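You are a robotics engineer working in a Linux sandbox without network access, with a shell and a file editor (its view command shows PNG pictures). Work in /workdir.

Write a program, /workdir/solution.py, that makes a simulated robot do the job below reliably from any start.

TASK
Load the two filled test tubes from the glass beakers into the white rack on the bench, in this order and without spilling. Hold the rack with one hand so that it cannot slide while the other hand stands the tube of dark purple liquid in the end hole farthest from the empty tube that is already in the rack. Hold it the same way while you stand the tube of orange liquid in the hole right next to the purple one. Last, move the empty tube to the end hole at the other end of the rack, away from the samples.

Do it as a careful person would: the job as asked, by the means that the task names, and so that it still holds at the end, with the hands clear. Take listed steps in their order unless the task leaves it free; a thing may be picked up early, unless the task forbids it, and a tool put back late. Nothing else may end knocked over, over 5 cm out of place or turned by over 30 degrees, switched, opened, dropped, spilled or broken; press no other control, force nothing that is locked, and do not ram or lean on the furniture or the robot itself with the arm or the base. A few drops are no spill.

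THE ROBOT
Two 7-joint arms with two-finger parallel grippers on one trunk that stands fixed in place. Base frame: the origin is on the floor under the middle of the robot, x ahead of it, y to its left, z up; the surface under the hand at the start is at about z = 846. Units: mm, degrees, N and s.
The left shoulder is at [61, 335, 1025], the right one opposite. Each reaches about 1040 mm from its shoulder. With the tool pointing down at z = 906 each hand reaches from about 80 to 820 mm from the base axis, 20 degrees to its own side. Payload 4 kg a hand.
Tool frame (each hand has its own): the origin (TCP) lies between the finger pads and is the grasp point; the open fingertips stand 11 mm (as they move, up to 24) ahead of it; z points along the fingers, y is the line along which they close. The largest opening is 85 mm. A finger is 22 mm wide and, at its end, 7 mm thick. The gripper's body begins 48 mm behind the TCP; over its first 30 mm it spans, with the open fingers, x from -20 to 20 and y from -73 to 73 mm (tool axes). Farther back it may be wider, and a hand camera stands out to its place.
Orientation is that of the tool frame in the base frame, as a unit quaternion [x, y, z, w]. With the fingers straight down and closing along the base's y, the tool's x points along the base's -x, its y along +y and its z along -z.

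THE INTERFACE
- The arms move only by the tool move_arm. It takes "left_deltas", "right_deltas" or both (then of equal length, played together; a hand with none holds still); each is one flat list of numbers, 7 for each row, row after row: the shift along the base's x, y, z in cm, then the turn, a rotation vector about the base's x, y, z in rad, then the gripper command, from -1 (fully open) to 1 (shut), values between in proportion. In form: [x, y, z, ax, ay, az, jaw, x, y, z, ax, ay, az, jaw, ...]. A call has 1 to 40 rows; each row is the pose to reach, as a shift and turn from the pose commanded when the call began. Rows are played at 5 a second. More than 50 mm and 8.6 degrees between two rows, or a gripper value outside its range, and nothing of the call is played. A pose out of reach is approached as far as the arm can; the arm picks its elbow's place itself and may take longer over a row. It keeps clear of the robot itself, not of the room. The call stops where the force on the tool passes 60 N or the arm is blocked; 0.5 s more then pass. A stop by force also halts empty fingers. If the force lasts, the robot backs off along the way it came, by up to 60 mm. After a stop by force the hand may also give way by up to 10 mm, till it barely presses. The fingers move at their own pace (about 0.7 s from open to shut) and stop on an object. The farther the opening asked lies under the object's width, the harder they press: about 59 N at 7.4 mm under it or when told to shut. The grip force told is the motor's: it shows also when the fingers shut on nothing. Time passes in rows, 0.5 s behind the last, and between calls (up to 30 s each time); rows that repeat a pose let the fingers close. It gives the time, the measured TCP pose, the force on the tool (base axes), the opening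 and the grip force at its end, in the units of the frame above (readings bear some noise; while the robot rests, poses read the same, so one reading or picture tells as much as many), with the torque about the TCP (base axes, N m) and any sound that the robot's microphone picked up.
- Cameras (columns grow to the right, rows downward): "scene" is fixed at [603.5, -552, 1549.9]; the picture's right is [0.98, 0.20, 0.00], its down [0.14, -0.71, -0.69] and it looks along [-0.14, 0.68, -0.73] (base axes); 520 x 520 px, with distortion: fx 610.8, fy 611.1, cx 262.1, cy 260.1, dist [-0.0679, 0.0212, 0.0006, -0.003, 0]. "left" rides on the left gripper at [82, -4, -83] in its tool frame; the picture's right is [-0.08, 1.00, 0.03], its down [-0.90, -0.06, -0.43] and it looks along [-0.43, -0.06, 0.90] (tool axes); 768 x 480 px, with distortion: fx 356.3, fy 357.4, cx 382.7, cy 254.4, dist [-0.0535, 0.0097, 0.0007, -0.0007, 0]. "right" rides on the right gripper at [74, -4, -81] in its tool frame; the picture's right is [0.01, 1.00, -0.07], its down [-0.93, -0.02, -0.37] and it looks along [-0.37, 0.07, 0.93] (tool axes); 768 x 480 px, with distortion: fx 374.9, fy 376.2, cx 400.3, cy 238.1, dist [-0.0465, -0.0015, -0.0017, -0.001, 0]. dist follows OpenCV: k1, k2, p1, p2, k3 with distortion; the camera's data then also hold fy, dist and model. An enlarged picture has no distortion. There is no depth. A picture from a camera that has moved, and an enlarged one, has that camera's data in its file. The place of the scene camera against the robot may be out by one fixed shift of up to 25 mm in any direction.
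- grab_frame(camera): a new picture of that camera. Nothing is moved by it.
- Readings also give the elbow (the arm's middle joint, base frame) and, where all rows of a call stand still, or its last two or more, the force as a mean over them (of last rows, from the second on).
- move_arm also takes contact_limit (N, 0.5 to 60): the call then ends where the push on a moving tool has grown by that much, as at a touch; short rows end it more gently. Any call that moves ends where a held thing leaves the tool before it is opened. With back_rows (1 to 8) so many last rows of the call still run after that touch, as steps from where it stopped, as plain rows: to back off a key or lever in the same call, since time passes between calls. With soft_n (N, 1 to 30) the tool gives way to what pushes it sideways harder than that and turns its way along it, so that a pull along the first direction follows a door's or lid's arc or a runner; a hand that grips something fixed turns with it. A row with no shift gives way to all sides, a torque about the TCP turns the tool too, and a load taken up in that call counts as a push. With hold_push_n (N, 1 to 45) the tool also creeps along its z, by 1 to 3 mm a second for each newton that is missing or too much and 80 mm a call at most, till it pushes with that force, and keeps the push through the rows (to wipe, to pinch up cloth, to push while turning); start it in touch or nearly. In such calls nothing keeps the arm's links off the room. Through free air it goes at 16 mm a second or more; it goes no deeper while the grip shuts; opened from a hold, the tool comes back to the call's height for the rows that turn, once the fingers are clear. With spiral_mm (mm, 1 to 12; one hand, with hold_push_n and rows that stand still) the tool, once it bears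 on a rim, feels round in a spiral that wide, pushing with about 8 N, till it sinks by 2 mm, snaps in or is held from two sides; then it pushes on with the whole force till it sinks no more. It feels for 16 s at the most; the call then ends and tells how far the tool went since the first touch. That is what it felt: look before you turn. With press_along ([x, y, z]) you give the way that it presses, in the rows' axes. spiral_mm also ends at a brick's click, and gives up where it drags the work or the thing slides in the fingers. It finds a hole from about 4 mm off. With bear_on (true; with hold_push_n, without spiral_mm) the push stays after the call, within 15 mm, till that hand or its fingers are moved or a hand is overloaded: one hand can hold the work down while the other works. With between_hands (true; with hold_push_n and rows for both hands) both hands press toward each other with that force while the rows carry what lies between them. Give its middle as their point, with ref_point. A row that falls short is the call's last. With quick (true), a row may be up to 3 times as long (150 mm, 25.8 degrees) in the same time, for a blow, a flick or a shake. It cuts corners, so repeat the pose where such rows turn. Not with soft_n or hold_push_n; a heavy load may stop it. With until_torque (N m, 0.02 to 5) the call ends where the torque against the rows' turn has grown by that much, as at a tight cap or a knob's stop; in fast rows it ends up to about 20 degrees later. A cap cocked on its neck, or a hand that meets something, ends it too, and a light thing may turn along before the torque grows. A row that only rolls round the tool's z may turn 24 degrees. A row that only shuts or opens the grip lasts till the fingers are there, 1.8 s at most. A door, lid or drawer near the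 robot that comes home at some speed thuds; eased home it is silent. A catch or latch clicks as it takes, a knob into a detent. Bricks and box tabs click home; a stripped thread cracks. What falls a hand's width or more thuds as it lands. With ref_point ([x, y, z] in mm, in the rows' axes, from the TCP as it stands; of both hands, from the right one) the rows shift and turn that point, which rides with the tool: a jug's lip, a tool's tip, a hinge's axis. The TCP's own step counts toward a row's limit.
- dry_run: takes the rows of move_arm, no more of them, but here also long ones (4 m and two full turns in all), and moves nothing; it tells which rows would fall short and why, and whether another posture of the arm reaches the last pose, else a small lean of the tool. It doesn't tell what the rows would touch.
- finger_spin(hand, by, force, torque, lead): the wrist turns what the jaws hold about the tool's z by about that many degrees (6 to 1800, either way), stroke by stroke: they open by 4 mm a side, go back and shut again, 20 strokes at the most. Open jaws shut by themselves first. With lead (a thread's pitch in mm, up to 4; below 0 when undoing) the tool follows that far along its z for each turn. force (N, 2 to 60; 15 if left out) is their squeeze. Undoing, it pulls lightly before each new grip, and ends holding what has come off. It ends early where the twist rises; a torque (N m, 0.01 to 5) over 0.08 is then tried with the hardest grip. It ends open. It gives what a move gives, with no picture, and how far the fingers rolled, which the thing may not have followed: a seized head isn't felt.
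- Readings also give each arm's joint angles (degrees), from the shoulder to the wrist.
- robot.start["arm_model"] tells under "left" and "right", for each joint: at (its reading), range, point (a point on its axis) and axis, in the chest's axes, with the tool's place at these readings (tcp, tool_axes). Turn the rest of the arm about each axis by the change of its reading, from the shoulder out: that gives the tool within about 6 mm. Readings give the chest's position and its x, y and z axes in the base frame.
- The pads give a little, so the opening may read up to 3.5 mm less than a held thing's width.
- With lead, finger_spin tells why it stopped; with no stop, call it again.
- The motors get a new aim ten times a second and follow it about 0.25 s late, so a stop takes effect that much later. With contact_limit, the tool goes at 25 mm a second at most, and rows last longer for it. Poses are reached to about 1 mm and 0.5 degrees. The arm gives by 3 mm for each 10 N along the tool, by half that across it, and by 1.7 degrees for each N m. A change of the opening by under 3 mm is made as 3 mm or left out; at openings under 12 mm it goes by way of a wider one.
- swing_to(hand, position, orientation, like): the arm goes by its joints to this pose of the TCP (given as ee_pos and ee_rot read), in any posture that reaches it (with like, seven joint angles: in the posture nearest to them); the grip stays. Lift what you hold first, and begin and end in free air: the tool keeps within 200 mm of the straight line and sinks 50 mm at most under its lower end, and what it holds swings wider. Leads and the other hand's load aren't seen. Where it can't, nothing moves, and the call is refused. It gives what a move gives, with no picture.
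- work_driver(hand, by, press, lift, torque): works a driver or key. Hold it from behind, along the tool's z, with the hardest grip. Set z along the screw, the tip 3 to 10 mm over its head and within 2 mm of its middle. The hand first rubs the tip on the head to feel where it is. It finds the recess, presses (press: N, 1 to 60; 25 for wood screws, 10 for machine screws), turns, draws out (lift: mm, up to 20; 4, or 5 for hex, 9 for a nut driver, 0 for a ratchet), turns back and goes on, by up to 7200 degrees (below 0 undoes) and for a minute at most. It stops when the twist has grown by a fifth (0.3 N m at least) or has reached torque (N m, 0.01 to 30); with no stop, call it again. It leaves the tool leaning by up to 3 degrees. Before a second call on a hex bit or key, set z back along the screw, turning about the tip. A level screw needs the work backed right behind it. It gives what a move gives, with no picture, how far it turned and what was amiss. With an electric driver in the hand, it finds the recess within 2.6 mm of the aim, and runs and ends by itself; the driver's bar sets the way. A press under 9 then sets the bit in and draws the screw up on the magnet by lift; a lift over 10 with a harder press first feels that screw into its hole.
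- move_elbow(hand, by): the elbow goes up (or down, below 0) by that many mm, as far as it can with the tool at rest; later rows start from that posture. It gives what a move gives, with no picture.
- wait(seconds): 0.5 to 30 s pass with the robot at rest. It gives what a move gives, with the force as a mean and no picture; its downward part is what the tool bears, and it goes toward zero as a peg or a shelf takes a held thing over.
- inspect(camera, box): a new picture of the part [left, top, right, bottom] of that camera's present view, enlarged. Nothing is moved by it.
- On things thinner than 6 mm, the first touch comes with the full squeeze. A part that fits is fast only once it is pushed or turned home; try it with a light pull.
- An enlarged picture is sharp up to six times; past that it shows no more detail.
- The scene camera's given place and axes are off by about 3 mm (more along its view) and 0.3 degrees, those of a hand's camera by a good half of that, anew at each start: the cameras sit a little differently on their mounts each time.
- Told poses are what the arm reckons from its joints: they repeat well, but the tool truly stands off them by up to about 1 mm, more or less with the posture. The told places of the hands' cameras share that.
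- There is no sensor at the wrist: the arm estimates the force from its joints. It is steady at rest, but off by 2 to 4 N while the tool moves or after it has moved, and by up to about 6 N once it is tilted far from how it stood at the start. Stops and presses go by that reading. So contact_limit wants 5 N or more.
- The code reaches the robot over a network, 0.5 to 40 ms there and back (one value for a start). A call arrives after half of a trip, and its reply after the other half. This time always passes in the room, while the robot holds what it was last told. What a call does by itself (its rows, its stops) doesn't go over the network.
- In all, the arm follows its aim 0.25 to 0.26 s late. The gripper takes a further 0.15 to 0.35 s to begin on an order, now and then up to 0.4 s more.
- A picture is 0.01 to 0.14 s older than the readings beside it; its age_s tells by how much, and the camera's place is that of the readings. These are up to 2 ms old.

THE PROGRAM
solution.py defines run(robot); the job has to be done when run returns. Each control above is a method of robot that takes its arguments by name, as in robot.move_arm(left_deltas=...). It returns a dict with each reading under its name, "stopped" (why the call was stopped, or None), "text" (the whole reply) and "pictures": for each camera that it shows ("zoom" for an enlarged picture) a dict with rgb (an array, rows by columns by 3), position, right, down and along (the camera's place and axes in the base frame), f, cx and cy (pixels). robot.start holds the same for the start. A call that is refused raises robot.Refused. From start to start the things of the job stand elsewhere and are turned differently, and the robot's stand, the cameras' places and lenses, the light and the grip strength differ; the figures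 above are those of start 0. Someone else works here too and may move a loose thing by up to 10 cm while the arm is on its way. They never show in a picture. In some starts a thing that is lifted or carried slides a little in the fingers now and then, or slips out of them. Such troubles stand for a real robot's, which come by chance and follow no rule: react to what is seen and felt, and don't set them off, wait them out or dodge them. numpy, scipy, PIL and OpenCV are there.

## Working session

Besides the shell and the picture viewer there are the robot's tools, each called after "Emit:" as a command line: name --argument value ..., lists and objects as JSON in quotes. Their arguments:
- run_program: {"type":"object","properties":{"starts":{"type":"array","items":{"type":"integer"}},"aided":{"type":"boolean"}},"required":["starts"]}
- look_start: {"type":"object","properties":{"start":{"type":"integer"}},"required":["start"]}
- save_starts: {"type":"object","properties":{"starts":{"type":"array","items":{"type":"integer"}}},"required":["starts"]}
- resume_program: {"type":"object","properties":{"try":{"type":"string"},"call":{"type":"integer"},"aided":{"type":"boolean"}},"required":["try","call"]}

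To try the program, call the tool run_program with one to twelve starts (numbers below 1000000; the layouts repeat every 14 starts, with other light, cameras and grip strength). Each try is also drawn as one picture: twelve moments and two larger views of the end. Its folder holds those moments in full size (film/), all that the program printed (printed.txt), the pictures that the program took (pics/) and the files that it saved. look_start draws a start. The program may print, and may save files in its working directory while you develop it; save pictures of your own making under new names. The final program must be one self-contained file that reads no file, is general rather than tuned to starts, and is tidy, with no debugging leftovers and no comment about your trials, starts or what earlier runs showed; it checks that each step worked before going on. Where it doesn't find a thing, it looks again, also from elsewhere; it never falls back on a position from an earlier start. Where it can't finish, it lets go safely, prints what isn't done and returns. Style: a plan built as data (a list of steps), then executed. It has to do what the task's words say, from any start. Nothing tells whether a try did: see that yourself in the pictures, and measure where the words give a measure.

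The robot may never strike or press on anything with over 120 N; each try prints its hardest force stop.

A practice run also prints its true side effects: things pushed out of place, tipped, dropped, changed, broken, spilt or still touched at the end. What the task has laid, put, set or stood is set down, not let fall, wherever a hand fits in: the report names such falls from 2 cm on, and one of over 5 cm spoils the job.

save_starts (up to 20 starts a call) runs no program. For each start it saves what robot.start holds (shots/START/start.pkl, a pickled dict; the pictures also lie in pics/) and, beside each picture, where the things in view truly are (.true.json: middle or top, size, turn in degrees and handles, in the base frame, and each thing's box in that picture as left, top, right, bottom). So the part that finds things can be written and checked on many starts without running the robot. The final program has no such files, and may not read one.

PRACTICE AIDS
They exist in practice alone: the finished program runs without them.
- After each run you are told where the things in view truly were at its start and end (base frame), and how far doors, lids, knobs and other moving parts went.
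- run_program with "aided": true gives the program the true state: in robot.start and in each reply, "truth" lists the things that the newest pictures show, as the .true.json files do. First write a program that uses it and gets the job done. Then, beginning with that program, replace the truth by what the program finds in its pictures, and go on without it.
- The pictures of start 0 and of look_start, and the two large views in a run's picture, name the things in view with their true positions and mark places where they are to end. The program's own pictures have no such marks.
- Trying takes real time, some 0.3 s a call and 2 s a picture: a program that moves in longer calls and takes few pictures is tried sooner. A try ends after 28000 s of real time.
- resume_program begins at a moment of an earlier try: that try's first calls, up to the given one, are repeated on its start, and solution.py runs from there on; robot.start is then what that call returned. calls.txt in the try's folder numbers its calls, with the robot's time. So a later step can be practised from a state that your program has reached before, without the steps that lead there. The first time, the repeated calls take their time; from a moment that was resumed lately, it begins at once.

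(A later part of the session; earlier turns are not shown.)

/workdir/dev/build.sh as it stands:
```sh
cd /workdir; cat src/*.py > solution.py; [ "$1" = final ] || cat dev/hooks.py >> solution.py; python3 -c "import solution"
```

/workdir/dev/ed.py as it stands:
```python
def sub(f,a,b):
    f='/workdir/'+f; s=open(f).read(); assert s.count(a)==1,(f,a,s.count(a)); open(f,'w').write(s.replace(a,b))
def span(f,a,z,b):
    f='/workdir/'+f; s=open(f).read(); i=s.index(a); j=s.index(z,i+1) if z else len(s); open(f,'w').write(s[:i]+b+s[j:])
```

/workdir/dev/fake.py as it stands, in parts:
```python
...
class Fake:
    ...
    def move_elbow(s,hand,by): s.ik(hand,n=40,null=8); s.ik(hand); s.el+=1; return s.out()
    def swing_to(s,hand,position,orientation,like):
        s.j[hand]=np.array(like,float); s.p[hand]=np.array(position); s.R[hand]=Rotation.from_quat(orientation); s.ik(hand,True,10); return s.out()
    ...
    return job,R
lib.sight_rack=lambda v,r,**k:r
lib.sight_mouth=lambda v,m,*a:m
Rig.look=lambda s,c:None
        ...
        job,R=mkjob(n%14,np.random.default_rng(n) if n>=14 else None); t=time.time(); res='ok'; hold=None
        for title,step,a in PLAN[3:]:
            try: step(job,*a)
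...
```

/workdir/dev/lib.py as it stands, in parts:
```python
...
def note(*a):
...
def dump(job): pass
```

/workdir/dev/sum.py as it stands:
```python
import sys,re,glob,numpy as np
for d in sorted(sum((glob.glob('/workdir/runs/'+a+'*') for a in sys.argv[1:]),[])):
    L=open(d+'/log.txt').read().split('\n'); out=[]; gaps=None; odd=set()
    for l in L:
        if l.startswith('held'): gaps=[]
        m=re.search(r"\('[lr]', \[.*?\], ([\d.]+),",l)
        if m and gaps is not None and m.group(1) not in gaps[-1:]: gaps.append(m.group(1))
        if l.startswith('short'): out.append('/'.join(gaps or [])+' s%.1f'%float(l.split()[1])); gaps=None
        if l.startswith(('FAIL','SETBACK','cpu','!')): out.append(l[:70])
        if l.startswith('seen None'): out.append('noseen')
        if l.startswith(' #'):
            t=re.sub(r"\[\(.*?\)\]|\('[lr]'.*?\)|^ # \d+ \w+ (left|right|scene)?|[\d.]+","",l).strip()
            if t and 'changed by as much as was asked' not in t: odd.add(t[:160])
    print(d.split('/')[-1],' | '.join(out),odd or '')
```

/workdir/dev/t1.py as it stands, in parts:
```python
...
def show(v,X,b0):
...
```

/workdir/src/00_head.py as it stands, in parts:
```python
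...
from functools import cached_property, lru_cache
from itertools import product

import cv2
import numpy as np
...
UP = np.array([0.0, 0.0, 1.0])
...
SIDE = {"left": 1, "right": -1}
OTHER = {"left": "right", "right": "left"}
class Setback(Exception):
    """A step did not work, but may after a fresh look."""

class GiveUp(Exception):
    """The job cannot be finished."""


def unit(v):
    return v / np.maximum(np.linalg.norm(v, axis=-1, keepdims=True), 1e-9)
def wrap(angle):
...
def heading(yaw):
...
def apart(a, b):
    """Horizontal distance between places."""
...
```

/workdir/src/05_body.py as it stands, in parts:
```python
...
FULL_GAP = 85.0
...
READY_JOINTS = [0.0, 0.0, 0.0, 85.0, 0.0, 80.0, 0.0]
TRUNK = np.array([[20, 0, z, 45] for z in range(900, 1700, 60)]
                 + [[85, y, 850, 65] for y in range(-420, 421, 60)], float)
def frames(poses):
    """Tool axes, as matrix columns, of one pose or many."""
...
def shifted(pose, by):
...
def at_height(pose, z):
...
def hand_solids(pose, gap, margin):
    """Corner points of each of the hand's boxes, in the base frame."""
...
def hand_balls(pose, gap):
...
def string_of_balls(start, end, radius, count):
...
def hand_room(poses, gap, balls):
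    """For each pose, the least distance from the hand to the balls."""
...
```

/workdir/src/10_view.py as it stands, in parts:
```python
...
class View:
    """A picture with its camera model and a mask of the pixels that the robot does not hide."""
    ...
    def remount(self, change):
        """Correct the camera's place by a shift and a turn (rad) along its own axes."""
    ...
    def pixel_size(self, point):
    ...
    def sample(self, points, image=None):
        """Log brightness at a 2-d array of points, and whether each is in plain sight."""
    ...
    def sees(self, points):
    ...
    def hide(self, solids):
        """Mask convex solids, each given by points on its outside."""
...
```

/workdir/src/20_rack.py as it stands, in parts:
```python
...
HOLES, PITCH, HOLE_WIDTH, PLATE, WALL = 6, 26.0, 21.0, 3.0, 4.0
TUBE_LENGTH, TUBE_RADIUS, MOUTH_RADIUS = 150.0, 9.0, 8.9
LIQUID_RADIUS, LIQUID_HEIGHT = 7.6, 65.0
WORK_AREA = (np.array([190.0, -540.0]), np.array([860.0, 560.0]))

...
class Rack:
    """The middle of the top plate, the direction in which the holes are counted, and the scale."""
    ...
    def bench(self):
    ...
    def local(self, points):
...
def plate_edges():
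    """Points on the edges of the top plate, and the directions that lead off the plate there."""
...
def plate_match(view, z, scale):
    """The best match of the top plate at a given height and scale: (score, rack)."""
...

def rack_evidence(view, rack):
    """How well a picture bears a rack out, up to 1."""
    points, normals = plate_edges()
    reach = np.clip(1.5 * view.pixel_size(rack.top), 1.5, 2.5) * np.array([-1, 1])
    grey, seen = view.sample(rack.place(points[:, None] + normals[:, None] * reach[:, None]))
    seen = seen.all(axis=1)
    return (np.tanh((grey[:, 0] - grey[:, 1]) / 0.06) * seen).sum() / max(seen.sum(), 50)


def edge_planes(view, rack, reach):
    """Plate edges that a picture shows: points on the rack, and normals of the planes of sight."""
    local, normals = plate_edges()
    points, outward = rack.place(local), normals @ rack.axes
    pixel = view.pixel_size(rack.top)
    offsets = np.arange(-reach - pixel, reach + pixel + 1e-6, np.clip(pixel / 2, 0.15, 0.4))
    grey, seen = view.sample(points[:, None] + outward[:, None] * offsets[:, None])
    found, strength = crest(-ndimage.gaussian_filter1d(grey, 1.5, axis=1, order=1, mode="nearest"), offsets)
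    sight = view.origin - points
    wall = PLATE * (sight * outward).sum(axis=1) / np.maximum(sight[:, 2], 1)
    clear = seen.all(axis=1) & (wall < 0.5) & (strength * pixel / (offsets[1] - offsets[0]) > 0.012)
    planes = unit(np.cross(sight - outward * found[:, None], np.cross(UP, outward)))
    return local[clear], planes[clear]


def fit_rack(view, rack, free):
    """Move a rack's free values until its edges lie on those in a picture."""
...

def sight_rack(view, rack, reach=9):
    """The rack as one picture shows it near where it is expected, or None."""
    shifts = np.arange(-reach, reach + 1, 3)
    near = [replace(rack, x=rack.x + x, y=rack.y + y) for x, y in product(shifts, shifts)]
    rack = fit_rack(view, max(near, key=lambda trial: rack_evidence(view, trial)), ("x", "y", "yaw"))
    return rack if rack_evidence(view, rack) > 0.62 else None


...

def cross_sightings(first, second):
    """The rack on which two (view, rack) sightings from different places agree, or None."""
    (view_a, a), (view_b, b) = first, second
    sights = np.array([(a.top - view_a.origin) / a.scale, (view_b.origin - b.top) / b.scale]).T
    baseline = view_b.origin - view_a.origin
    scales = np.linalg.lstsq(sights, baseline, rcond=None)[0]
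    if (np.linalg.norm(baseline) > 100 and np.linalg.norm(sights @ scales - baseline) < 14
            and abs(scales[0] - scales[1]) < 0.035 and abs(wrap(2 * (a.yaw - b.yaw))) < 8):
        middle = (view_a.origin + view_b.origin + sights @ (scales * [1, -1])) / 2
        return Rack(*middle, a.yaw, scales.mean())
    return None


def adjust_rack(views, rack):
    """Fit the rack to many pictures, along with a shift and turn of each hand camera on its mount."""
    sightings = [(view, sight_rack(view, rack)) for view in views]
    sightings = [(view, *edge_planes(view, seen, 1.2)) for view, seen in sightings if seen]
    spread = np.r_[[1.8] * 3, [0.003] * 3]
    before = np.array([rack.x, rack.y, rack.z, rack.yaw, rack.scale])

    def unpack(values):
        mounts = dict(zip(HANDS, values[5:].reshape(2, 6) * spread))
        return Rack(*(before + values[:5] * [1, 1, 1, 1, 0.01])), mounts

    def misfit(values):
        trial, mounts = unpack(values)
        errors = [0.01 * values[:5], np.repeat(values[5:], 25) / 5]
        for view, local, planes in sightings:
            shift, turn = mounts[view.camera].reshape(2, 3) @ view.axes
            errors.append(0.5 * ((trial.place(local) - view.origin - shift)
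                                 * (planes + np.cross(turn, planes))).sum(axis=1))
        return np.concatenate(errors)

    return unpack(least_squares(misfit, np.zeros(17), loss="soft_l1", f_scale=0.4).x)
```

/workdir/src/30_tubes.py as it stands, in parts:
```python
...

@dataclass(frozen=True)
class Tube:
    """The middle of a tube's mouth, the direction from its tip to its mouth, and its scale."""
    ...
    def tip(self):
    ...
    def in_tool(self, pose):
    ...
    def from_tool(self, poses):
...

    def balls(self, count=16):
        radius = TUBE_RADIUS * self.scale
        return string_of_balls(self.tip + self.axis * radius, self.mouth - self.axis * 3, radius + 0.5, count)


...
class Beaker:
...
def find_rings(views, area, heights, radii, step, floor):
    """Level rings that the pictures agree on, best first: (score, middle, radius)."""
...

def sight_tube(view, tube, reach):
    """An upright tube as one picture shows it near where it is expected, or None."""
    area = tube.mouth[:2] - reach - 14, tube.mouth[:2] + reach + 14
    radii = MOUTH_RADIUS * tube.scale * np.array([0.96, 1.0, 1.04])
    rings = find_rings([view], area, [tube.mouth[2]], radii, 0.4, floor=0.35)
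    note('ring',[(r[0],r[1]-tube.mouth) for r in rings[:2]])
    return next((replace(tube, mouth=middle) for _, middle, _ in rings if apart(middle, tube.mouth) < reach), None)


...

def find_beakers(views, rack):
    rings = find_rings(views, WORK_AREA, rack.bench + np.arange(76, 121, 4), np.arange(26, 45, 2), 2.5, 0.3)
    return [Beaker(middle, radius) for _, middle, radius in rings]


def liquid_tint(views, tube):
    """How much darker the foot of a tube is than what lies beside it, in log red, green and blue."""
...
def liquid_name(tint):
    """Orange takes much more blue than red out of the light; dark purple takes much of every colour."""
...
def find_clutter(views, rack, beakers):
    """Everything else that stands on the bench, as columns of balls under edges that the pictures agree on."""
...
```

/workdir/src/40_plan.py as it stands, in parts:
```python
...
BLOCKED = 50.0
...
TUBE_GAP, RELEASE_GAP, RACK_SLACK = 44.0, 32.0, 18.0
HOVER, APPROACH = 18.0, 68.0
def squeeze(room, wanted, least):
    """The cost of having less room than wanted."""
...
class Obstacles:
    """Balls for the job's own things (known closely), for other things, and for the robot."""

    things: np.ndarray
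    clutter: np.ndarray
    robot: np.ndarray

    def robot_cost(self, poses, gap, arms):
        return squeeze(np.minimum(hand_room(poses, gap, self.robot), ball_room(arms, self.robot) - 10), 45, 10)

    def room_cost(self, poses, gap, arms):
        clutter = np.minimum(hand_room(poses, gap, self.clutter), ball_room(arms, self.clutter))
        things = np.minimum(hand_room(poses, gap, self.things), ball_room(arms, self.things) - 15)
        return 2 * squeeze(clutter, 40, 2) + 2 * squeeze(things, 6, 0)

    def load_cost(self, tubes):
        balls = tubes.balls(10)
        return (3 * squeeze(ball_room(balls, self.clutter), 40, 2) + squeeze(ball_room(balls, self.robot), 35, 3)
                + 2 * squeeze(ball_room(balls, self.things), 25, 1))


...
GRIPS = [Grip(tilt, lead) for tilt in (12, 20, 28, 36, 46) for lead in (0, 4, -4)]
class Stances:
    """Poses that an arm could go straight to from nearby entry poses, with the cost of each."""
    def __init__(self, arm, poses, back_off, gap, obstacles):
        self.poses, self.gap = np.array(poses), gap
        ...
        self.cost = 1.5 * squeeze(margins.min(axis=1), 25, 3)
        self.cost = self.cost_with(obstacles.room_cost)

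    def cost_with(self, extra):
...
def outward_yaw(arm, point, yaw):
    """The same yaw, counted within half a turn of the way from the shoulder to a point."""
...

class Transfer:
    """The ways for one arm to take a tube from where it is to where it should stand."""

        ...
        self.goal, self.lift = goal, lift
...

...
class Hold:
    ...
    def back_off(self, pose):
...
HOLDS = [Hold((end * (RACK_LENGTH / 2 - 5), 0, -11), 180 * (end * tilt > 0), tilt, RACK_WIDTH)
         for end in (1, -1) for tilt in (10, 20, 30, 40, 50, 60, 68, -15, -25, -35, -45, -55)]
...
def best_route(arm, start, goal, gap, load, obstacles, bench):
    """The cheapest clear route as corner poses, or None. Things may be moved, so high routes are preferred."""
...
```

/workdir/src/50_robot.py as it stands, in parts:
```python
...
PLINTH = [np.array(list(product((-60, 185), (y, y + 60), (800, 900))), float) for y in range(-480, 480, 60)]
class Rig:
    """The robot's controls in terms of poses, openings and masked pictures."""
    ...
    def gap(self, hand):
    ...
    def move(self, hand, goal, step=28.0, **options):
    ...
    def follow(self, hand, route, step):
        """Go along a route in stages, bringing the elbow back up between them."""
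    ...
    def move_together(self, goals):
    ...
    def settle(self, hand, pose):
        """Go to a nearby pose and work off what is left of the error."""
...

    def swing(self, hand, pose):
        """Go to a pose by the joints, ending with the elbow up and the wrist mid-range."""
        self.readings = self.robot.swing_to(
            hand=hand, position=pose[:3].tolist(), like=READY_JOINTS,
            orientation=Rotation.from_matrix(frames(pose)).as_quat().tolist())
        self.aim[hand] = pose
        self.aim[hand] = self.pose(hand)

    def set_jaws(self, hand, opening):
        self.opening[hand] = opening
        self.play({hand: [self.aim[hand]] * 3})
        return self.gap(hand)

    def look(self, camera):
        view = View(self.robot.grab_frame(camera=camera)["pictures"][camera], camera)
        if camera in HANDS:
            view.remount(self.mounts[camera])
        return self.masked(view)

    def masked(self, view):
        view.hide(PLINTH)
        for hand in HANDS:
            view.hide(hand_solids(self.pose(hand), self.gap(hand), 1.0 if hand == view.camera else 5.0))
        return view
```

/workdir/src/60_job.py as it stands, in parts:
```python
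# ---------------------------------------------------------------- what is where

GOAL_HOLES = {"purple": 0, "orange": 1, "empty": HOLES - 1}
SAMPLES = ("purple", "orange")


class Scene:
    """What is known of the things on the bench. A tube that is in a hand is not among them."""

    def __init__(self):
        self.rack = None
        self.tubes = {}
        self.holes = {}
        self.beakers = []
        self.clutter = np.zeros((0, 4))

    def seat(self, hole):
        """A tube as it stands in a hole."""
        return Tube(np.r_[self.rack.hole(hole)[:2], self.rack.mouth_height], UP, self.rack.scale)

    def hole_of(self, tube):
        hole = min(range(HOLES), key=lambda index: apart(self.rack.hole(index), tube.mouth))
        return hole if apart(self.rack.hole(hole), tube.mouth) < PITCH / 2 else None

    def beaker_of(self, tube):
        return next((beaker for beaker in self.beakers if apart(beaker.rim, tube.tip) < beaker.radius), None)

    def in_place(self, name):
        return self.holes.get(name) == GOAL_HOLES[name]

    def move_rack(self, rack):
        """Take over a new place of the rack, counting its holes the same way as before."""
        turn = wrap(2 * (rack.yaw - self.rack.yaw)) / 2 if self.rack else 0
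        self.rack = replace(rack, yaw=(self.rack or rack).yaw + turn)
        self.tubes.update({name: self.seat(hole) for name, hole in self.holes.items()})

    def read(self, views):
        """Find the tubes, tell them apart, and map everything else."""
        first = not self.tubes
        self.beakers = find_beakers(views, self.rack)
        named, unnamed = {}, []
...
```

```bash
cd /workdir && python3 - <<'E'
import sys; sys.path.insert(0,'dev')
from ed import *
sub('src/00_head.py','''class GiveUp(Exception):
    """The job cannot be finished."""


''','')
span('src/20_rack.py','def rack_evidence','def edge_planes','''def rack_in_sight(view, rack):
    """The part of the top plate's edges that a picture could show."""
    return view.sees(rack.place(plate_edges()[0])).mean()


def rack_evidence(view, rack):
    """How well a picture bears a rack out, up to 1."""
    points, normals = plate_edges()
    reach = np.clip(1.5 * view.pixel_size(rack.top), 1.5, 2.5) * np.array([-1, 1])
    grey, seen = view.sample(rack.place(points[:, None] + normals[:, None] * reach[:, None]))
    seen = seen.all(axis=1)
    return (np.tanh((grey[:, 0] - grey[:, 1]) / 0.06) * seen).sum() / max(seen.sum(), 20)


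''')
span('src/20_rack.py','def sight_rack','def cross_sightings','''def sight_rack(view, rack, floor):
    """The rack as one picture shows it near where it is expected, or None."""
    near = [replace(rack, x=rack.x + x, y=rack.y + y) for x, y in product(range(-9, 10, 3), repeat=2)]
    rack = fit_rack(view, max(near, key=lambda trial: rack_evidence(view, trial)), ("x", "y", "yaw"))
    return rack if rack_evidence(view, rack) > floor else None


def recount_holes(view, rack, free):
    """The best fit of a rack, also trying it one hole further either way, as all holes look alike."""
    fits = [fit_rack(view, Rack(*rack.place([holes * PITCH, 0, 0]), rack.yaw, rack.scale), free)
            for holes in (0, -1, 1)]
    return max(fits, key=lambda trial: rack_evidence(view, trial) + 0.04 * (trial is fits[0]))


def search_rack(view, heights, scale):
    """The rack anywhere in one picture, at one of the given heights, or None."""
    _, guess = max((plate_match(view, z, scale) for z in heights), key=lambda match: match[0])
    rack = recount_holes(view, guess, ("x", "y", "yaw", "z")[:3 + (len(heights) > 1)])
    return rack if rack_in_sight(view, rack) > 0.9 and rack_evidence(view, rack) > 0.7 else None


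''')
sub('src/20_rack.py','''    sightings = [(view, sight_rack(view, rack)) for view in views]
    sightings = [(view, *edge_planes(view, seen, 1.2)) for view, seen in sightings if seen]
''','''    sightings = [(view, sight_rack(view, rack, 0.62)) for view in views if rack_in_sight(view, rack) > 0.3]
    sightings = [(view, *edge_planes(view, seen, 1.2)) for view, seen in sightings if seen]
    note('sightings',len(sightings),sum(rack_in_sight(view, rack) > 0.3 for view in views))
    if len(sightings) < 3:
        raise Setback("the rack was not seen often enough")
''')
sub('src/20_rack.py','''TUBE_LENGTH, TUBE_RADIUS, MOUTH_RADIUS = 150.0, 9.0, 8.9
LIQUID_RADIUS, LIQUID_HEIGHT = 7.6, 65.0
''','''TUBE_LENGTH, TUBE_RADIUS, MOUTH_RADIUS, LIQUID_HEIGHT = 150.0, 9.0, 8.9, 65.0
''')
sub('src/30_tubes.py','''    def balls(self, count=16):''','''    def solid(self, above):
        """Points on the outside of that part of the tube which is above a height."""
        ring = (TUBE_RADIUS * self.scale + 2) * np.array([heading(yaw) for yaw in range(0, 360, 30)])
        return np.maximum(np.concatenate([self.mouth + ring, self.tip + ring]), [-np.inf, -np.inf, above])

    def balls(self, count=16):''')

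sub('src/40_plan.py','''    """Balls for the job's own things (known closely), for other things, and for the robot."""

    things: np.ndarray
    clutter: np.ndarray
    robot: np.ndarray
''','''    """Balls for the job's own things, for other things and for the robot; and poses where a step failed."""

    things: np.ndarray
    clutter: np.ndarray
    robot: np.ndarray
    mishaps: list
''')
sub('src/40_plan.py','''        self.cost = self.cost_with(obstacles.room_cost)
''','''        for mishap in obstacles.mishaps:
            self.cost += (np.abs(self.ends[0] - mishap) < [25, 25, 40, 25, 14, 90]).all(axis=1)
        self.cost = self.cost_with(obstacles.room_cost)
''')
span('src/40_plan.py','class Transfer:','@dataclass(frozen=True)\nclass Hold','''class Grasps(Stances):
    """The stances that have each of some grips on a tube, from each of some yaws."""

    def __init__(self, arm, tube, grips, yaws, lift, gap, obstacles):
        super().__init__(arm, [grip.pose(tube, yaw) for grip in grips for yaw in yaws], lift, gap, obstacles)
        self.cost += 2 * squeeze(hand_room(self.poses, 2 * TUBE_RADIUS * tube.scale - 4, obstacles.things), 5, -1.5)
        self.yaws = yaws


def best_ways(picks, places, obstacles, count):
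    """The best ways to move a tube: (cost, grip, pose at the pick, pose above its new place)."""
    pick_costs = picks.cost_with(obstacles.robot_cost).reshape(len(GRIPS), -1, 1)
    place_costs = places.cost_with(obstacles.robot_cost).reshape(len(GRIPS), 1, -1)
    dislike = np.array([0.06 * abs(grip.lead) + 0.0003 * (grip.tilt - 24) ** 2 for grip in GRIPS])
    turn = 0.1 * ((picks.yaws[:, None] - places.yaws) / 90) ** 2
    cost = pick_costs + place_costs + turn + dislike[:, None, None]
    best = zip(*np.unravel_index(np.argsort(cost, axis=None)[:count], cost.shape))
    return [(cost[g, a, b], GRIPS[g], picks.poses[g * len(picks.yaws) + a], places.ends[0, g * len(places.yaws) + b])
            for g, a, b in best]


''')
span('src/50_robot.py','    def swing','    def set_jaws','''    def swing(self, hand, pose):
        """Go to a pose by the joints, ending with the elbow up and the wrist mid-range; else in a line."""
        try:
            self.readings = self.robot.swing_to(
                hand=hand, position=pose[:3].tolist(), like=READY_JOINTS,
                orientation=Rotation.from_matrix(frames(pose)).as_quat().tolist())
        except self.robot.Refused:
            self.follow(hand, np.array([self.aim[hand], pose]), step=28.0)
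        self.aim[hand] = pose
        self.aim[hand] = self.pose(hand)

''')
span('src/50_robot.py','    def look',None,'''    def look(self, camera):
        """A picture from a hand's camera, with the robot masked."""
        view = View(self.robot.grab_frame(camera=camera)["pictures"][camera], camera)
        view.remount(self.mounts[camera])
        view.hide(PLINTH)
        for hand in HANDS:
            view.hide(hand_solids(self.pose(hand), self.gap(hand), 1.0 if hand == camera else 5.0))
        return view


''')
open('src/60_job.py','w').write('''# ---------------------------------------------------------------- what is where

GOAL_HOLES = {"purple": 0, "orange": 1, "empty": HOLES - 1}
SAMPLES = ("purple", "orange")


class Scene:
    """What is known of the things on the bench. A tube in a hand is listed where it was taken from."""

    def __init__(self):
        self.rack = None
        self.tubes = {}
        self.holes = {}
        self.beakers = []
        self.clutter = np.zeros((0, 4))
        self.mishaps = []

    def seat(self, hole):
        """A tube as it stands in a hole."""
        return Tube(np.r_[self.rack.hole(hole)[:2], self.rack.mouth_height], UP, self.rack.scale)

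    def hole_of(self, tube):
        hole = min(range(HOLES), key=lambda index: apart(self.rack.hole(index), tube.mouth))
        return hole if apart(self.rack.hole(hole), tube.mouth) < PITCH / 2 else None

    def beaker_of(self, tube):
        return next((beaker for beaker in self.beakers if apart(beaker.rim, tube.tip) < beaker.radius), None)

    def in_place(self, name):
        return self.holes.get(name) == GOAL_HOLES[name]

    def lift(self, tube):
        """The move that takes a tube out of what it stands in."""
        edge = self.beaker_of(tube).rim[2] + 6 if self.beaker_of(tube) else self.rack.z
        return (edge + HOVER - tube.tip[2]) * UP

    def move_rack(self, rack):
        """Take over a new place of the rack, counting its holes the same way as before."""
        turn = wrap(2 * (rack.yaw - self.rack.yaw)) / 2 if self.rack else 0
        self.rack = replace(rack, yaw=(self.rack or rack).yaw + turn)
        self.tubes.update({name: self.seat(hole) for name, hole in self.holes.items()})

    def name_tubes(self, views):
        """Tell the tubes apart by their liquid, by the hole they were last in, or as the only one left."""
        named, unnamed = {}, []
        last_in = {hole: name for name, hole in self.holes.items()}
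        for tube in find_tubes(views, self.rack):
            if self.hole_of(tube) is not None:
                name = last_in.get(self.hole_of(tube)) if self.tubes else "empty"
            elif self.beaker_of(tube):
                name = liquid_name(liquid_tint(views, tube))
            else:
                continue
            note('tube',tube.mouth,name,liquid_tint(views, tube))
            if name:
                named.setdefault(name, tube)
            else:
                unnamed.append(tube)
        missing = [name for name in GOAL_HOLES if name not in named]
        if len(missing) == len(unnamed) == 1:
            named[missing[0]] = unnamed[0]
        elif missing:
            raise Setback(f"the {' and the '.join(missing)} tube could not be found")
        return named

    def read(self, views):
        """Find the beakers and the tubes, and map everything else. Hole 0 is the end far from the empty tube."""
        self.beakers = find_beakers(views, self.rack)
        tubes = self.name_tubes(views)
        if not self.tubes and self.rack.local(tubes["empty"].mouth)[0] < 0:
            self.rack = replace(self.rack, yaw=self.rack.yaw + 180)
        self.tubes = tubes
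        self.holes = {name: self.hole_of(tube) for name, tube in tubes.items() if self.hole_of(tube) is not None}
        self.beakers = [self.beaker_of(tube) for name, tube in tubes.items() if name not in self.holes]
        self.clutter = find_clutter(views, self.rack, self.beakers)

    def obstacles(self, robot, without=None, besides=()):
        things = {name: tube.balls() for name, tube in self.tubes.items()} | {"rack": self.rack.balls()}
        things.pop(without, None)
        beakers = [beaker.balls() for beaker in self.beakers]
        return Obstacles(np.concatenate([*things.values(), *beakers, *besides]), self.clutter, robot, self.mishaps)

    def around(self, name):
        """What is in the way when a tube is moved, by when the tubes that come before it are in their holes."""
        earlier = [self.seat(hole).balls() for hole in GOAL_HOLES.values() if hole < GOAL_HOLES[name]]
        return self.obstacles(TRUNK, name, earlier)

    def picks(self, arm, name):
        tube = self.tubes[name]
        return Grasps(arm, tube, GRIPS, np.arange(-90, 91, 15), self.lift(tube), TUBE_GAP, self.around(name))

    def places(self, arm, name, goal, grips):
        yaws = outward_yaw(arm, goal.mouth, self.rack.yaw + np.arange(0, 360, 15))
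        return Grasps(arm, goal, grips, yaws, self.lift(goal), RELEASE_GAP, self.around(name))

    def transfer(self, arm, name):
        """An arm's stances for taking a tube, and those for standing it in its hole."""
        return self.picks(arm, name), self.places(arm, name, self.seat(GOAL_HOLES[name]), GRIPS)

    def holds(self, arms):
        """The ways to hold the rack that leave the other hand room for the samples, best first: (hand, hold)."""
        names = [name for name in SAMPLES if not self.in_place(name)]
        lanes = [string_of_balls(top + 25 * UP, top + 180 * UP, 14, 12)
                 for top in (self.rack.hole(GOAL_HOLES[name]) for name in names)]
        obstacles, options = self.obstacles(TRUNK, "rack", lanes), []
        for hand in HANDS:
            transfers = [self.transfer(arms[OTHER[hand]], name) for name in names]
            for hold in HOLDS:
                pose = hold.pose(arms[hand], self.rack)
                stance = Stances(arms[hand], [pose], hold.back_off(pose), hold.opening(self.rack), obstacles)
                cost = stance.cost_with(obstacles.robot_cost)[0] + hold.dislike
                if cost < BLOCKED:
                    robot = np.concatenate([hand_balls(pose, hold.width), stance.arms[0], TRUNK])
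                    cost += sum(best_ways(*each, replace(obstacles, robot=robot), 1)[0][0] for each in transfers)
                options.append((cost, hand, hold))
        options.sort(key=lambda option: option[0])
        note('holds',*options[:3])
        return [(hand, hold) for cost, hand, hold in options if cost < BLOCKED]


# ---------------------------------------------------------------- the steps

SAFE_HEIGHT = 1230.0
SURVEY_RISE = 355.0
# Where the hands look from, in pairs: x, y, yaw and tilt of the left and of the right hand.
STATIONS = [((400, 230, -10, 28), (370, -190, 12, 28)),
            ((340, 90, -35, 36), (420, -340, -5, 38)),
            ((530, 60, 10, 30), (520, -340, 30, 28)),
            ((600, 220, -50, 28), (610, -190, 50, 28)),
            ((680, 110, -20, 46), (650, -190, 10, 46)),
            ((660, 310, 0, 46), (680, -30, 5, 46)),
            ((540, 350, -5, 28), (580, -50, 5, 32)),
            ((460, 340, 20, 34), (440, -70, 45, 42))]
# A tube may have slid in the fingers. Tries at lowering it: the extra tilt, and how far short it may stop.
LOWERINGS = [(0, 12), (2.7, 12), (-2.7, 12), (5.4, 12), (-5.4, 12), (0, 30)]


def rest_pose(hand, z, tilt=12.0):
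    return np.array([430, 330 * SIDE[hand], z, 0, tilt, 0])


@dataclass(frozen=True)
class Load:
    """A tube in a hand, given in that hand's tool frame."""

    name: str
    hand: str
    grip: Grip
    tube: Tube


class Job:
    """The actions that the plan is made of. Each checks its work and raises Setback if that failed."""

    def __init__(self, robot):
        self.rig = Rig(robot)
        self.scene = Scene()
        self.holder = self.hold = self.load = None
        self.target = np.zeros(6)
        self.ways_out = {}

    @property
    def rest_height(self):
        return self.scene.rack.bench + SURVEY_RISE

    # ---- moving about

    def route(self, hand, start, goal, gap, load=None):
        rig, scene = self.rig, self.scene
        obstacles = scene.obstacles(rig.balls(OTHER[hand]), load and load.name)
        return best_route(rig.arms[hand], start, goal, gap, load and load.tube, obstacles, scene.rack.bench)

    def route_to(self, hand, goal):
        load = self.load if self.load and self.load.hand == hand else None
        return self.route(hand, self.rig.aim[hand], goal, max(self.rig.opening[hand], 2 * TUBE_RADIUS), load)

    def travel(self, hand, route):
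        note('route',hand,None if route is None else route.round())
        if route is None:
            raise Setback(f"there is no clear route for the {hand} hand")
        self.target = route[-1]
        stopped = self.rig.follow(hand, route, step=20.0 if self.load else 28.0)
        self.check_grip()
        if stopped or np.abs(self.rig.pose(hand) - self.target).max() > 6:
            raise Setback(f"the {hand} hand did not arrive")

    def reach_in(self, hand, pose, back_off):
        """Bring the open fingers around something, stopping at a touch."""
        rig = self.rig
        self.ways_out[hand] = rig.opening[hand], shifted(pose, back_off)
        rig.move(hand, shifted(pose, 0.72 * back_off), step=10.0)
        if rig.move(hand, pose, step=5.0, contact_limit=9):
            raise Setback(f"the {hand} hand met something while reaching in")
        rig.settle(hand, pose)

    def back_out(self, hand):
        """Open a hand that has reached in, and take it out the way it came."""
        if hand in self.ways_out:
            opening, pose = self.ways_out.pop(hand)
            self.rig.set_jaws(hand, opening)
            self.rig.move(hand, pose, step=12.0)

    def clear_hands(self):
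        """Take both hands to their rest; the one that holds the rack lets go last."""
        for hand in sorted(HANDS, key=lambda hand: hand == self.holder):
            self.back_out(hand)
            pose = rest_pose(hand, self.rest_height)
            if np.abs(self.rig.pose(hand) - pose).max() > 6:
                route, start = self.route_to(hand, pose), self.rig.aim[hand]
                self.travel(hand, np.array([start, at_height(start, pose[2]), pose]) if route is None else route)
        self.holder = None

    # ---- looking

    def raise_hands(self):
        rig = self.rig
        rig.move_together({hand: at_height(rig.aim[hand], SAFE_HEIGHT) for hand in HANDS})
        for hand in HANDS:
            rig.swing(hand, rest_pose(hand, SAFE_HEIGHT))

    def tour(self, height, hands=HANDS):
        """Pictures from station after station. After each setback the stations lie a little elsewhere."""
        rig, setbacks = self.rig, len(self.scene.mishaps)
        shift = 20 * min(setbacks, 1) * (heading(110 * setbacks) + UP / 2)
        rig.opening.update(dict.fromkeys(hands, FULL_GAP))
        for station in STATIONS:
            if rig.move_together({hand: shifted(np.array([x, y, height, yaw, tilt, 0]), shift)
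                                  for hand, (x, y, yaw, tilt) in zip(HANDS, station) if hand in hands}):
                raise Setback("a hand met something while looking around")
            yield from map(rig.look, hands)

    def end_tour(self, hands=HANDS):
        self.rig.move_together({hand: rest_pose(hand, self.rest_height) for hand in hands})
        for hand in hands:
            self.rig.swing(hand, rest_pose(hand, self.rest_height))

    def find_rack(self):
        """Look from high up until two pictures agree on the rack, which also tells the bench's height."""
        sightings = []
        for view in self.tour(SAFE_HEIGHT):
            seen = search_rack(view, view.origin[2] - np.geomspace(310, 660, 20), 1.0)
            if seen:
                agreed = [cross_sightings((view, seen), earlier) for earlier in sightings]
                if any(agreed):
                    self.scene.move_rack(next(filter(None, agreed)))
                    return
                sightings.append((view, seen))
        raise Setback("the rack could not be found")

    def survey(self):
        rig, scene = self.rig, self.scene
        views = list(self.tour(self.rest_height))
        self.end_tour()
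        scene.rack, mounts = adjust_rack(views, scene.rack)
        for view in views:
            view.remount(mounts[view.camera])
        rig.mounts = {hand: rig.mounts[hand] + mounts[hand] for hand in HANDS}
        note('survey',scene.rack,mounts)
        scene.read(views)
        note(scene.beakers); dump(self)

    def resight_rack(self, hand):
        """Whether the rack is about where it should be, as far as a hand can see; follows a small shift."""
        scene, rack, view = self.scene, self.scene.rack, self.rig.look(hand)
        carried = {self.load.name: self.load.tube.from_tool(self.rig.pose(hand))} if self.load else {}
        view.hide(tube.solid(above=rack.z) for tube in (scene.tubes | carried).values())
        in_sight = rack_in_sight(view, rack)
        seen = sight_rack(view, rack, 0.75 if in_sight > 0.4 else 0.35)
        note('seen',seen,in_sight)
        if not seen or in_sight <= 0.4:
            return bool(seen) or in_sight < 0.12
        seen = recount_holes(view, seen, ("x", "y", "z", "yaw"))
        shift = max(apart(seen.hole(end), rack.hole(end)) for end in (0, HOLES - 1))
        note('shift',shift,seen.z-rack.z)
        if shift > 15 or abs(seen.z - rack.z) > 7:
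            return False
        if shift > 3.5:
            scene.move_rack(replace(seen, z=rack.z))
        return True

    def refind_rack(self):
        """With a tube in one hand, let the other hand look for a rack that has been moved."""
        hand, rack, start = self.load.hand, self.scene.rack, self.rig.aim[self.load.hand]
        aside = rest_pose(hand, self.rest_height + 110, self.load.grip.tilt)
        self.travel(hand, np.array([start, at_height(start, aside[2]), aside]))
        sightings = (search_rack(view, [rack.z], rack.scale) for view in self.tour(self.rest_height, [OTHER[hand]]))
        seen = next(filter(None, sightings), None)
        self.end_tour([OTHER[hand]])
        if not seen:
            raise Setback("the rack could not be found")
        self.scene.move_rack(seen)

    def check_result(self):
        """Look from above until every tube has been seen in its hole."""
        views = []
        for view in self.tour(self.rest_height):
            views.append(view)
            if all(sight_tube(views, self.scene.seat(hole), 9) for hole in GOAL_HOLES.values()):
                return
        raise Setback("not every tube is seen in its hole")

    # ---- the rack

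    def rack_is_held(self):
        return bool(self.holder) and abs(self.rig.gap(self.holder) + 1 - self.hold.width * self.scene.rack.scale) < 3

    def hold_rack(self):
        if self.rack_is_held():
            return
        rig, scene = self.rig, self.scene
        self.clear_hands()
        for hand, hold in scene.holds(rig.arms):
            grasp = hold.pose(rig.arms[hand], scene.rack)
            route = self.route(hand, rig.aim[hand], shifted(grasp, hold.back_off(grasp)), hold.opening(scene.rack))
            if route is not None:
                break
        else:
            raise Setback("there is no room to hold the rack")
        rig.opening[hand] = hold.opening(scene.rack)
        self.travel(hand, route)
        if not self.resight_rack(hand):
            raise Setback("the rack is not where it was")
        grasp = hold.pose(rig.arms[hand], scene.rack)
        grasp[3] = self.target[3] + wrap(grasp[3] - self.target[3])
        self.reach_in(hand, grasp, hold.back_off(grasp))
        self.holder, self.hold = hand, hold
        rig.set_jaws(hand, max(hold.width * scene.rack.scale - 7, 0))
        if not self.rack_is_held():
            raise Setback("the rack is not in the grip")

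    # ---- the tubes

    def choose_way(self, name):
        """The best way to move a tube that has clear routes: the load to be, and the route to above it."""
        rig, scene, ways = self.rig, self.scene, []
        tube = scene.tubes[name]
        for hand in HANDS:
            if hand != self.holder:
                obstacles = scene.obstacles(rig.balls(OTHER[hand]))
                ways += [(*way, hand) for way in best_ways(*scene.transfer(rig.arms[hand], name), obstacles, 12)]
        for cost, grip, pick, hover, hand in sorted(ways, key=lambda way: way[0]):
            note('way',name,cost,grip,pick,hover,hand)
            if cost >= BLOCKED:
                break
            load = Load(name, hand, grip, tube.in_tool(pick))
            there = self.route(hand, rig.aim[hand], shifted(pick, APPROACH * tube.axis), TUBE_GAP)
            onward = self.route(hand, shifted(pick, scene.lift(tube)), hover, 2 * TUBE_RADIUS, load)
            if there is not None and onward is not None:
                return load, there
        raise Setback(f"there is no room to move the {name} tube")

    def check_grip(self):
        if self.load and abs(self.rig.gap(self.load.hand) + 1 - 2 * TUBE_RADIUS * self.load.tube.scale) > 4:
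            name, self.load = self.load.name, None
            raise Setback(f"the {name} tube is not in the grip")

    def pick_up(self, name):
        rig, scene = self.rig, self.scene
        load, route = self.choose_way(name)
        hand = load.hand
        rig.opening[hand] = TUBE_GAP
        self.travel(hand, route)
        tube = sight_tube([rig.look(hand)], scene.tubes[name], 12)
        if not tube:
            raise Setback(f"the {name} tube is not where it was")
        scene.tubes[name] = tube
        pick = load.grip.pose(tube, self.target[3])
        self.reach_in(hand, pick, APPROACH * tube.axis)
        rig.set_jaws(hand, 0.0)
        self.load = load
        note('held',load.tube)
        self.check_grip()
        del self.ways_out[hand]
        stopped = rig.move(hand, shifted(pick, scene.lift(tube)), step=12.0)
        self.check_grip()
        if stopped:
            raise Setback(f"the {name} tube did not come out")

    def carry_over(self, goal):
        """Bring the load above the place where it should stand."""
        rig, load = self.rig, self.load
        places = self.scene.places(rig.arms[load.hand], load.name, goal, [load.grip])
        costs = places.cost_with(self.scene.obstacles(rig.balls(OTHER[load.hand])).robot_cost)
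        costs += 0.1 * ((places.yaws - rig.aim[load.hand][3]) / 90) ** 2
        routes = (self.route_to(load.hand, places.ends[0, i]) for i in np.argsort(costs) if costs[i] < BLOCKED)
        self.travel(load.hand, next((route for route in routes if route is not None), None))

    def set_down(self, goal):
        """Lower the load by touch until it stands, and let go of it."""
        rig, hand, held = self.rig, self.load.hand, self.load.tube
        yaw = rig.aim[hand][3]
        for swing, allowed in LOWERINGS:
            place = np.array([0, 0, 0, yaw, self.load.grip.tilt + swing, 0])
            place = shifted(place, goal.mouth - held.from_tool(place).mouth)
            hover = shifted(place, self.scene.lift(goal))
            rig.settle(hand, hover)
            rig.move(hand, shifted(place, -9 * UP), step=4.0, contact_limit=8)
            self.check_grip()
            note('short',rig.pose(hand)[2] - place[2])
            if rig.pose(hand)[2] - place[2] < allowed:
                self.load = None
                self.ways_out[hand] = RELEASE_GAP, shifted(rig.aim[hand], APPROACH * UP)
                self.back_out(hand)
                return
            rig.move(hand, hover, step=8.0)
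        raise Setback(f"the {self.load.name} tube did not go in")

    def stand_tube(self, name):
        scene, hand, hole = self.scene, self.load.hand, GOAL_HOLES[name]
        self.carry_over(scene.seat(hole))
        if name in SAMPLES and not self.rack_is_held():
            raise Setback("the rack is no longer in the grip")
        if not self.resight_rack(hand) and not self.holder:
            self.refind_rack()
            self.carry_over(scene.seat(hole))
            self.resight_rack(hand)
        self.set_down(scene.seat(hole))
        scene.tubes[name] = scene.seat(hole)
        scene.holes.pop(name, None)
        if not sight_tube([self.rig.look(hand)], scene.seat(hole), 9):
            raise Setback(f"the {name} tube is not seen in its hole")
        scene.holes[name] = hole

    def withdraw(self):
        """After a setback: put back what is held, let go, and get the hands out of the way."""
        self.scene.mishaps.append(self.target)
        if self.load:
            home = self.scene.tubes[self.load.name]
            self.carry_over(home)
            self.set_down(home)
        if self.scene.tubes:
            self.clear_hands()


# ---------------------------------------------------------------- the plan

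@dataclass(frozen=True)
class Step:
    """A step that serves a tube is left out once that tube is in its hole."""

    title: str
    action: Callable
    arguments: tuple = ()
    serves: str = ""


PLAN = [
    Step("raise the hands", Job.raise_hands),
    Step("find the rack", Job.find_rack),
    Step("find the tubes", Job.survey),
    Step("hold the rack", Job.hold_rack, serves="purple"),
    Step("pick up the purple tube", Job.pick_up, ("purple",), serves="purple"),
    Step("stand the purple tube in the far end hole", Job.stand_tube, ("purple",), serves="purple"),
    Step("keep holding the rack", Job.hold_rack, serves="orange"),
    Step("pick up the orange tube", Job.pick_up, ("orange",), serves="orange"),
    Step("stand the orange tube next to the purple one", Job.stand_tube, ("orange",), serves="orange"),
    Step("let go of the rack", Job.clear_hands),
    Step("pick up the empty tube", Job.pick_up, ("empty",), serves="empty"),
    Step("stand the empty tube in the other end hole", Job.stand_tube, ("empty",), serves="empty"),
    Step("take the hands away", Job.clear_hands),
    Step("check the loaded rack", Job.check_result),
    Step("rest the hands", Job.end_tour),
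]
MOST_SETBACKS = 6


def run(robot):
    """Carry out the plan. After a setback, withdraw, look afresh and go on with what is left."""
    job, steps, setbacks = Job(robot), list(PLAN), 0
    while steps:
        step = steps.pop(0)
        try:
            if not (step.serves and job.scene.in_place(step.serves)):
                note('==',step.title)
                step.action(job, *step.arguments)
        except (Setback, robot.Refused) as trouble:
            print(f"Could not {step.title}: {trouble}.")
            note('SETBACK',trouble)
            setbacks += 1
            steps = [Step("withdraw", Job.withdraw)] if setbacks <= MOST_SETBACKS + 2 else []
            steps += PLAN if setbacks <= MOST_SETBACKS else []
    undone = [name for name in GOAL_HOLES if not job.scene.in_place(name)]
    print(f"Not done: standing the {', '.join(undone)} tube in its hole." if undone else "The rack is loaded.")
''')
sub('src/00_head.py','from itertools import product\n','from itertools import product\nfrom typing import Callable\n')
span('src/30_tubes.py','def sight_tube','def find_beakers','''def sight_tube(views, tube, reach):
    """An upright tube as the pictures show it near where it is expected, or None."""
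    area = tube.mouth[:2] - reach - 14, tube.mouth[:2] + reach + 14
    radii = MOUTH_RADIUS * tube.scale * np.array([0.96, 1.0, 1.04])
    rings = find_rings(views, area, [tube.mouth[2]], radii, 0.4, floor=0.33)
    note('ring',[(r[0],r[1]-tube.mouth) for r in rings[:2]])
    return next((replace(tube, mouth=middle) for _, middle, _ in rings if apart(middle, tube.mouth) < reach), None)


def find_tubes(views, rack):
    """All tubes that stand upright, by the rings of their mouths."""
    rings = find_rings(views, WORK_AREA, rack.mouth_height + np.arange(-4, 3, 2),
                       [MOUTH_RADIUS * rack.scale], 1.0, floor=0.3)
    note('mouths',[r[0] for r in rings])
    return [Tube(np.r_[middle[:2], rack.mouth_height], UP, rack.scale) for _, middle, _ in rings]


''')
sub('src/30_tubes.py','''    return [Beaker(middle, radius)''','''    note('beakers',[r[0] for r in rings])
    return [Beaker(middle, radius)''')
sub('dev/fake.py','''lib.sight_rack=lambda v,r,**k:r
lib.sight_mouth=lambda v,m,*a:m''','''Job.resight_rack=lambda s,h:True
lib.sight_tube=lambda v,m,*a:m''')
sub('dev/fake.py','''for title,step,a in PLAN[3:]:''','''for title,step,a in [(p.title,p.action,p.arguments) for p in PLAN[3:-2]]:''')
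E
sh dev/build.sh && cd dev && (python3 fake.py 0 1 2 3 4 5 6 & python3 fake.py 7 8 9 10 11 12 13; wait)
```

```text
0 0 rack 479 -27 176 ('left', 79.0, 180, 40) marg 19 room 70 calls 56 el 1 cpu 10 ok
7 7 rack 462 -96 -155 ('left', 79.0, 0, -25) marg 14 room 50 calls 58 el 1 cpu 10 ok
8 8 rack 535 177 -18 ('left', -82.0, -90, 74) marg 10 room 70 calls 66 el 4 cpu 11 ok
1 1 rack 442 151 33 ('left', 79.0, 180, 40) marg 18 room 70 calls 61 el 1 cpu 11 ok
2 2 rack 401 45 -1 ('left', 82.0, -90, 54) marg 14 room 70 calls 58 el 0 cpu 9 ok
9 9 rack 554 128 -99 ('left', -79.0, 0, 60) marg 17 room 70 calls 60 el 1 cpu 10 ok
3 3 rack 477 67 81 ('right', -79.0, 0, 60) marg 15 room 70 calls 58 el 1 cpu 11 ok
10 10 rack 394 20 -179 ('left', 79.0, 0, -25) marg 20 room 65 calls 61 el 1 cpu 12 ok
11 11 rack 375 161 -98 ('left', -79.0, 0, 60) marg 10 room 70 calls 63 el 2 cpu 9 ok
4 4 rack 470 45 100 ('left', 79.0, 0, -35) marg 8 room 70 calls 60 el 0 cpu 11 ok
12 12 rack 537 175 -62 ('left', -79.0, 180, -55) marg 9 room 70 calls 62 el 1 cpu 10 ok
5 5 rack 437 81 116 ('left', 79.0, 0, -15) marg 14 room 70 calls 61 el 1 cpu 12 ok
13 13 rack 369 149 19 ('left', 79.0, 180, 30) marg 15 room 70 calls 60 el 0 cpu 10 ok
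6 6 rack 420 38 129 ('left', 79.0, 0, -15) marg 9 room 55 calls 58 el 0 cpu 11 ok
```

```bash
cd /workdir && python3 - <<'E'
import sys; sys.path.insert(0,'dev')
from ed import *
f='src/60_job.py'
sub(f,'''    def check_grip(self):
        if self.load and abs(self.rig.gap(self.load.hand) + 1 - 2 * TUBE_RADIUS * self.load.tube.scale) > 4:
            name, self.load = self.load.name, None
            raise Setback(f"the {name} tube is not in the grip")
''','''    def let_go(self):
        hand, self.load = self.load.hand, None
        self.ways_out[hand] = RELEASE_GAP, shifted(self.rig.aim[hand], APPROACH * UP)
        self.back_out(hand)

    def check_grip(self):
        load = self.load
        if load and abs(self.rig.gap(load.hand) + 1 - 2 * TUBE_RADIUS * load.tube.scale) > 4:
            self.let_go()
            raise Setback(f"the {load.name} tube is not in the grip")
''')
sub(f,'''        self.load = load
        note('held',load.tube)
        self.check_grip()
        del self.ways_out[hand]
''','''        self.load = load
        del self.ways_out[hand]
        note('held',load.tube)
        self.check_grip()
''')
sub(f,'''                self.load = None
                self.ways_out[hand] = RELEASE_GAP, shifted(rig.aim[hand], APPROACH * UP)
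                self.back_out(hand)
                return
''','''                self.let_go()
                return
''')
sub(f,'''            rig.settle(hand, hover)
''','''            rig.settle(hand, hover)
            self.check_grip()
''')
open('dev/sum.py','w').write('''import sys,re,glob,numpy as np
num=lambda s:[float(x) for x in re.findall(r'-?\\d+\\.?\\d*',s.replace('float32',''))]
for d in sorted(sum((glob.glob('/workdir/runs/'+a+'*') for a in sys.argv[1:]),[])):
    L=open(d+'/log.txt').read().split('\\n'); out=[]; gaps=None; odd=set(); n=0; check=False
    for l in L:
        if l.startswith('=='): check='check' in l
        if l.startswith('held'): gaps=[]
        m=re.search(r"\\('[lr]', \\[.*?\\], ([\\d.]+),",l)
        if m and gaps is not None and m.group(1) not in gaps[-1:]: gaps.append(m.group(1))
        if l.startswith('short'): out.append('/'.join(gaps or [])+' s%.1f'%float(l.split()[1])); gaps=None
        if l.startswith(('FAIL','SETBACK','!')): out.append(l[:70])
        if l.startswith('seen None'): out.append('noseen'+l[9:14])
        if l.startswith('shift') and (num(l)[0]>3.5 or abs(num(l)[1])>4): out.append(l)
        if l.startswith('sightings'): out.append('S%d/%d'%tuple(num(l)))
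        if l.startswith(('mouths','beakers')): out.append(l[0].upper()+','.join('%d'%(100*x) for x in num(l)))
        if l.startswith('ring') and not check: out.append('r%d'%(100*(num(l)+[0])[0]))
        if l.startswith(' #'):
            n=l.split()[1]
            t=re.sub(r"\\[\\(.*?\\)\\]|\\('[lr]'.*?\\)|^ # \\d+ \\w+ (left|right|scene)?|[\\d.]+","",l).strip()
            if t and 'changed by as much as was asked' not in t and 'move_elbow' not in l: odd.add(t[:160])
    print(d.split('/')[-1],'n',n,' '.join(out),odd or '')
''')
E
sh dev/build.sh
```

```text
(no output)
```

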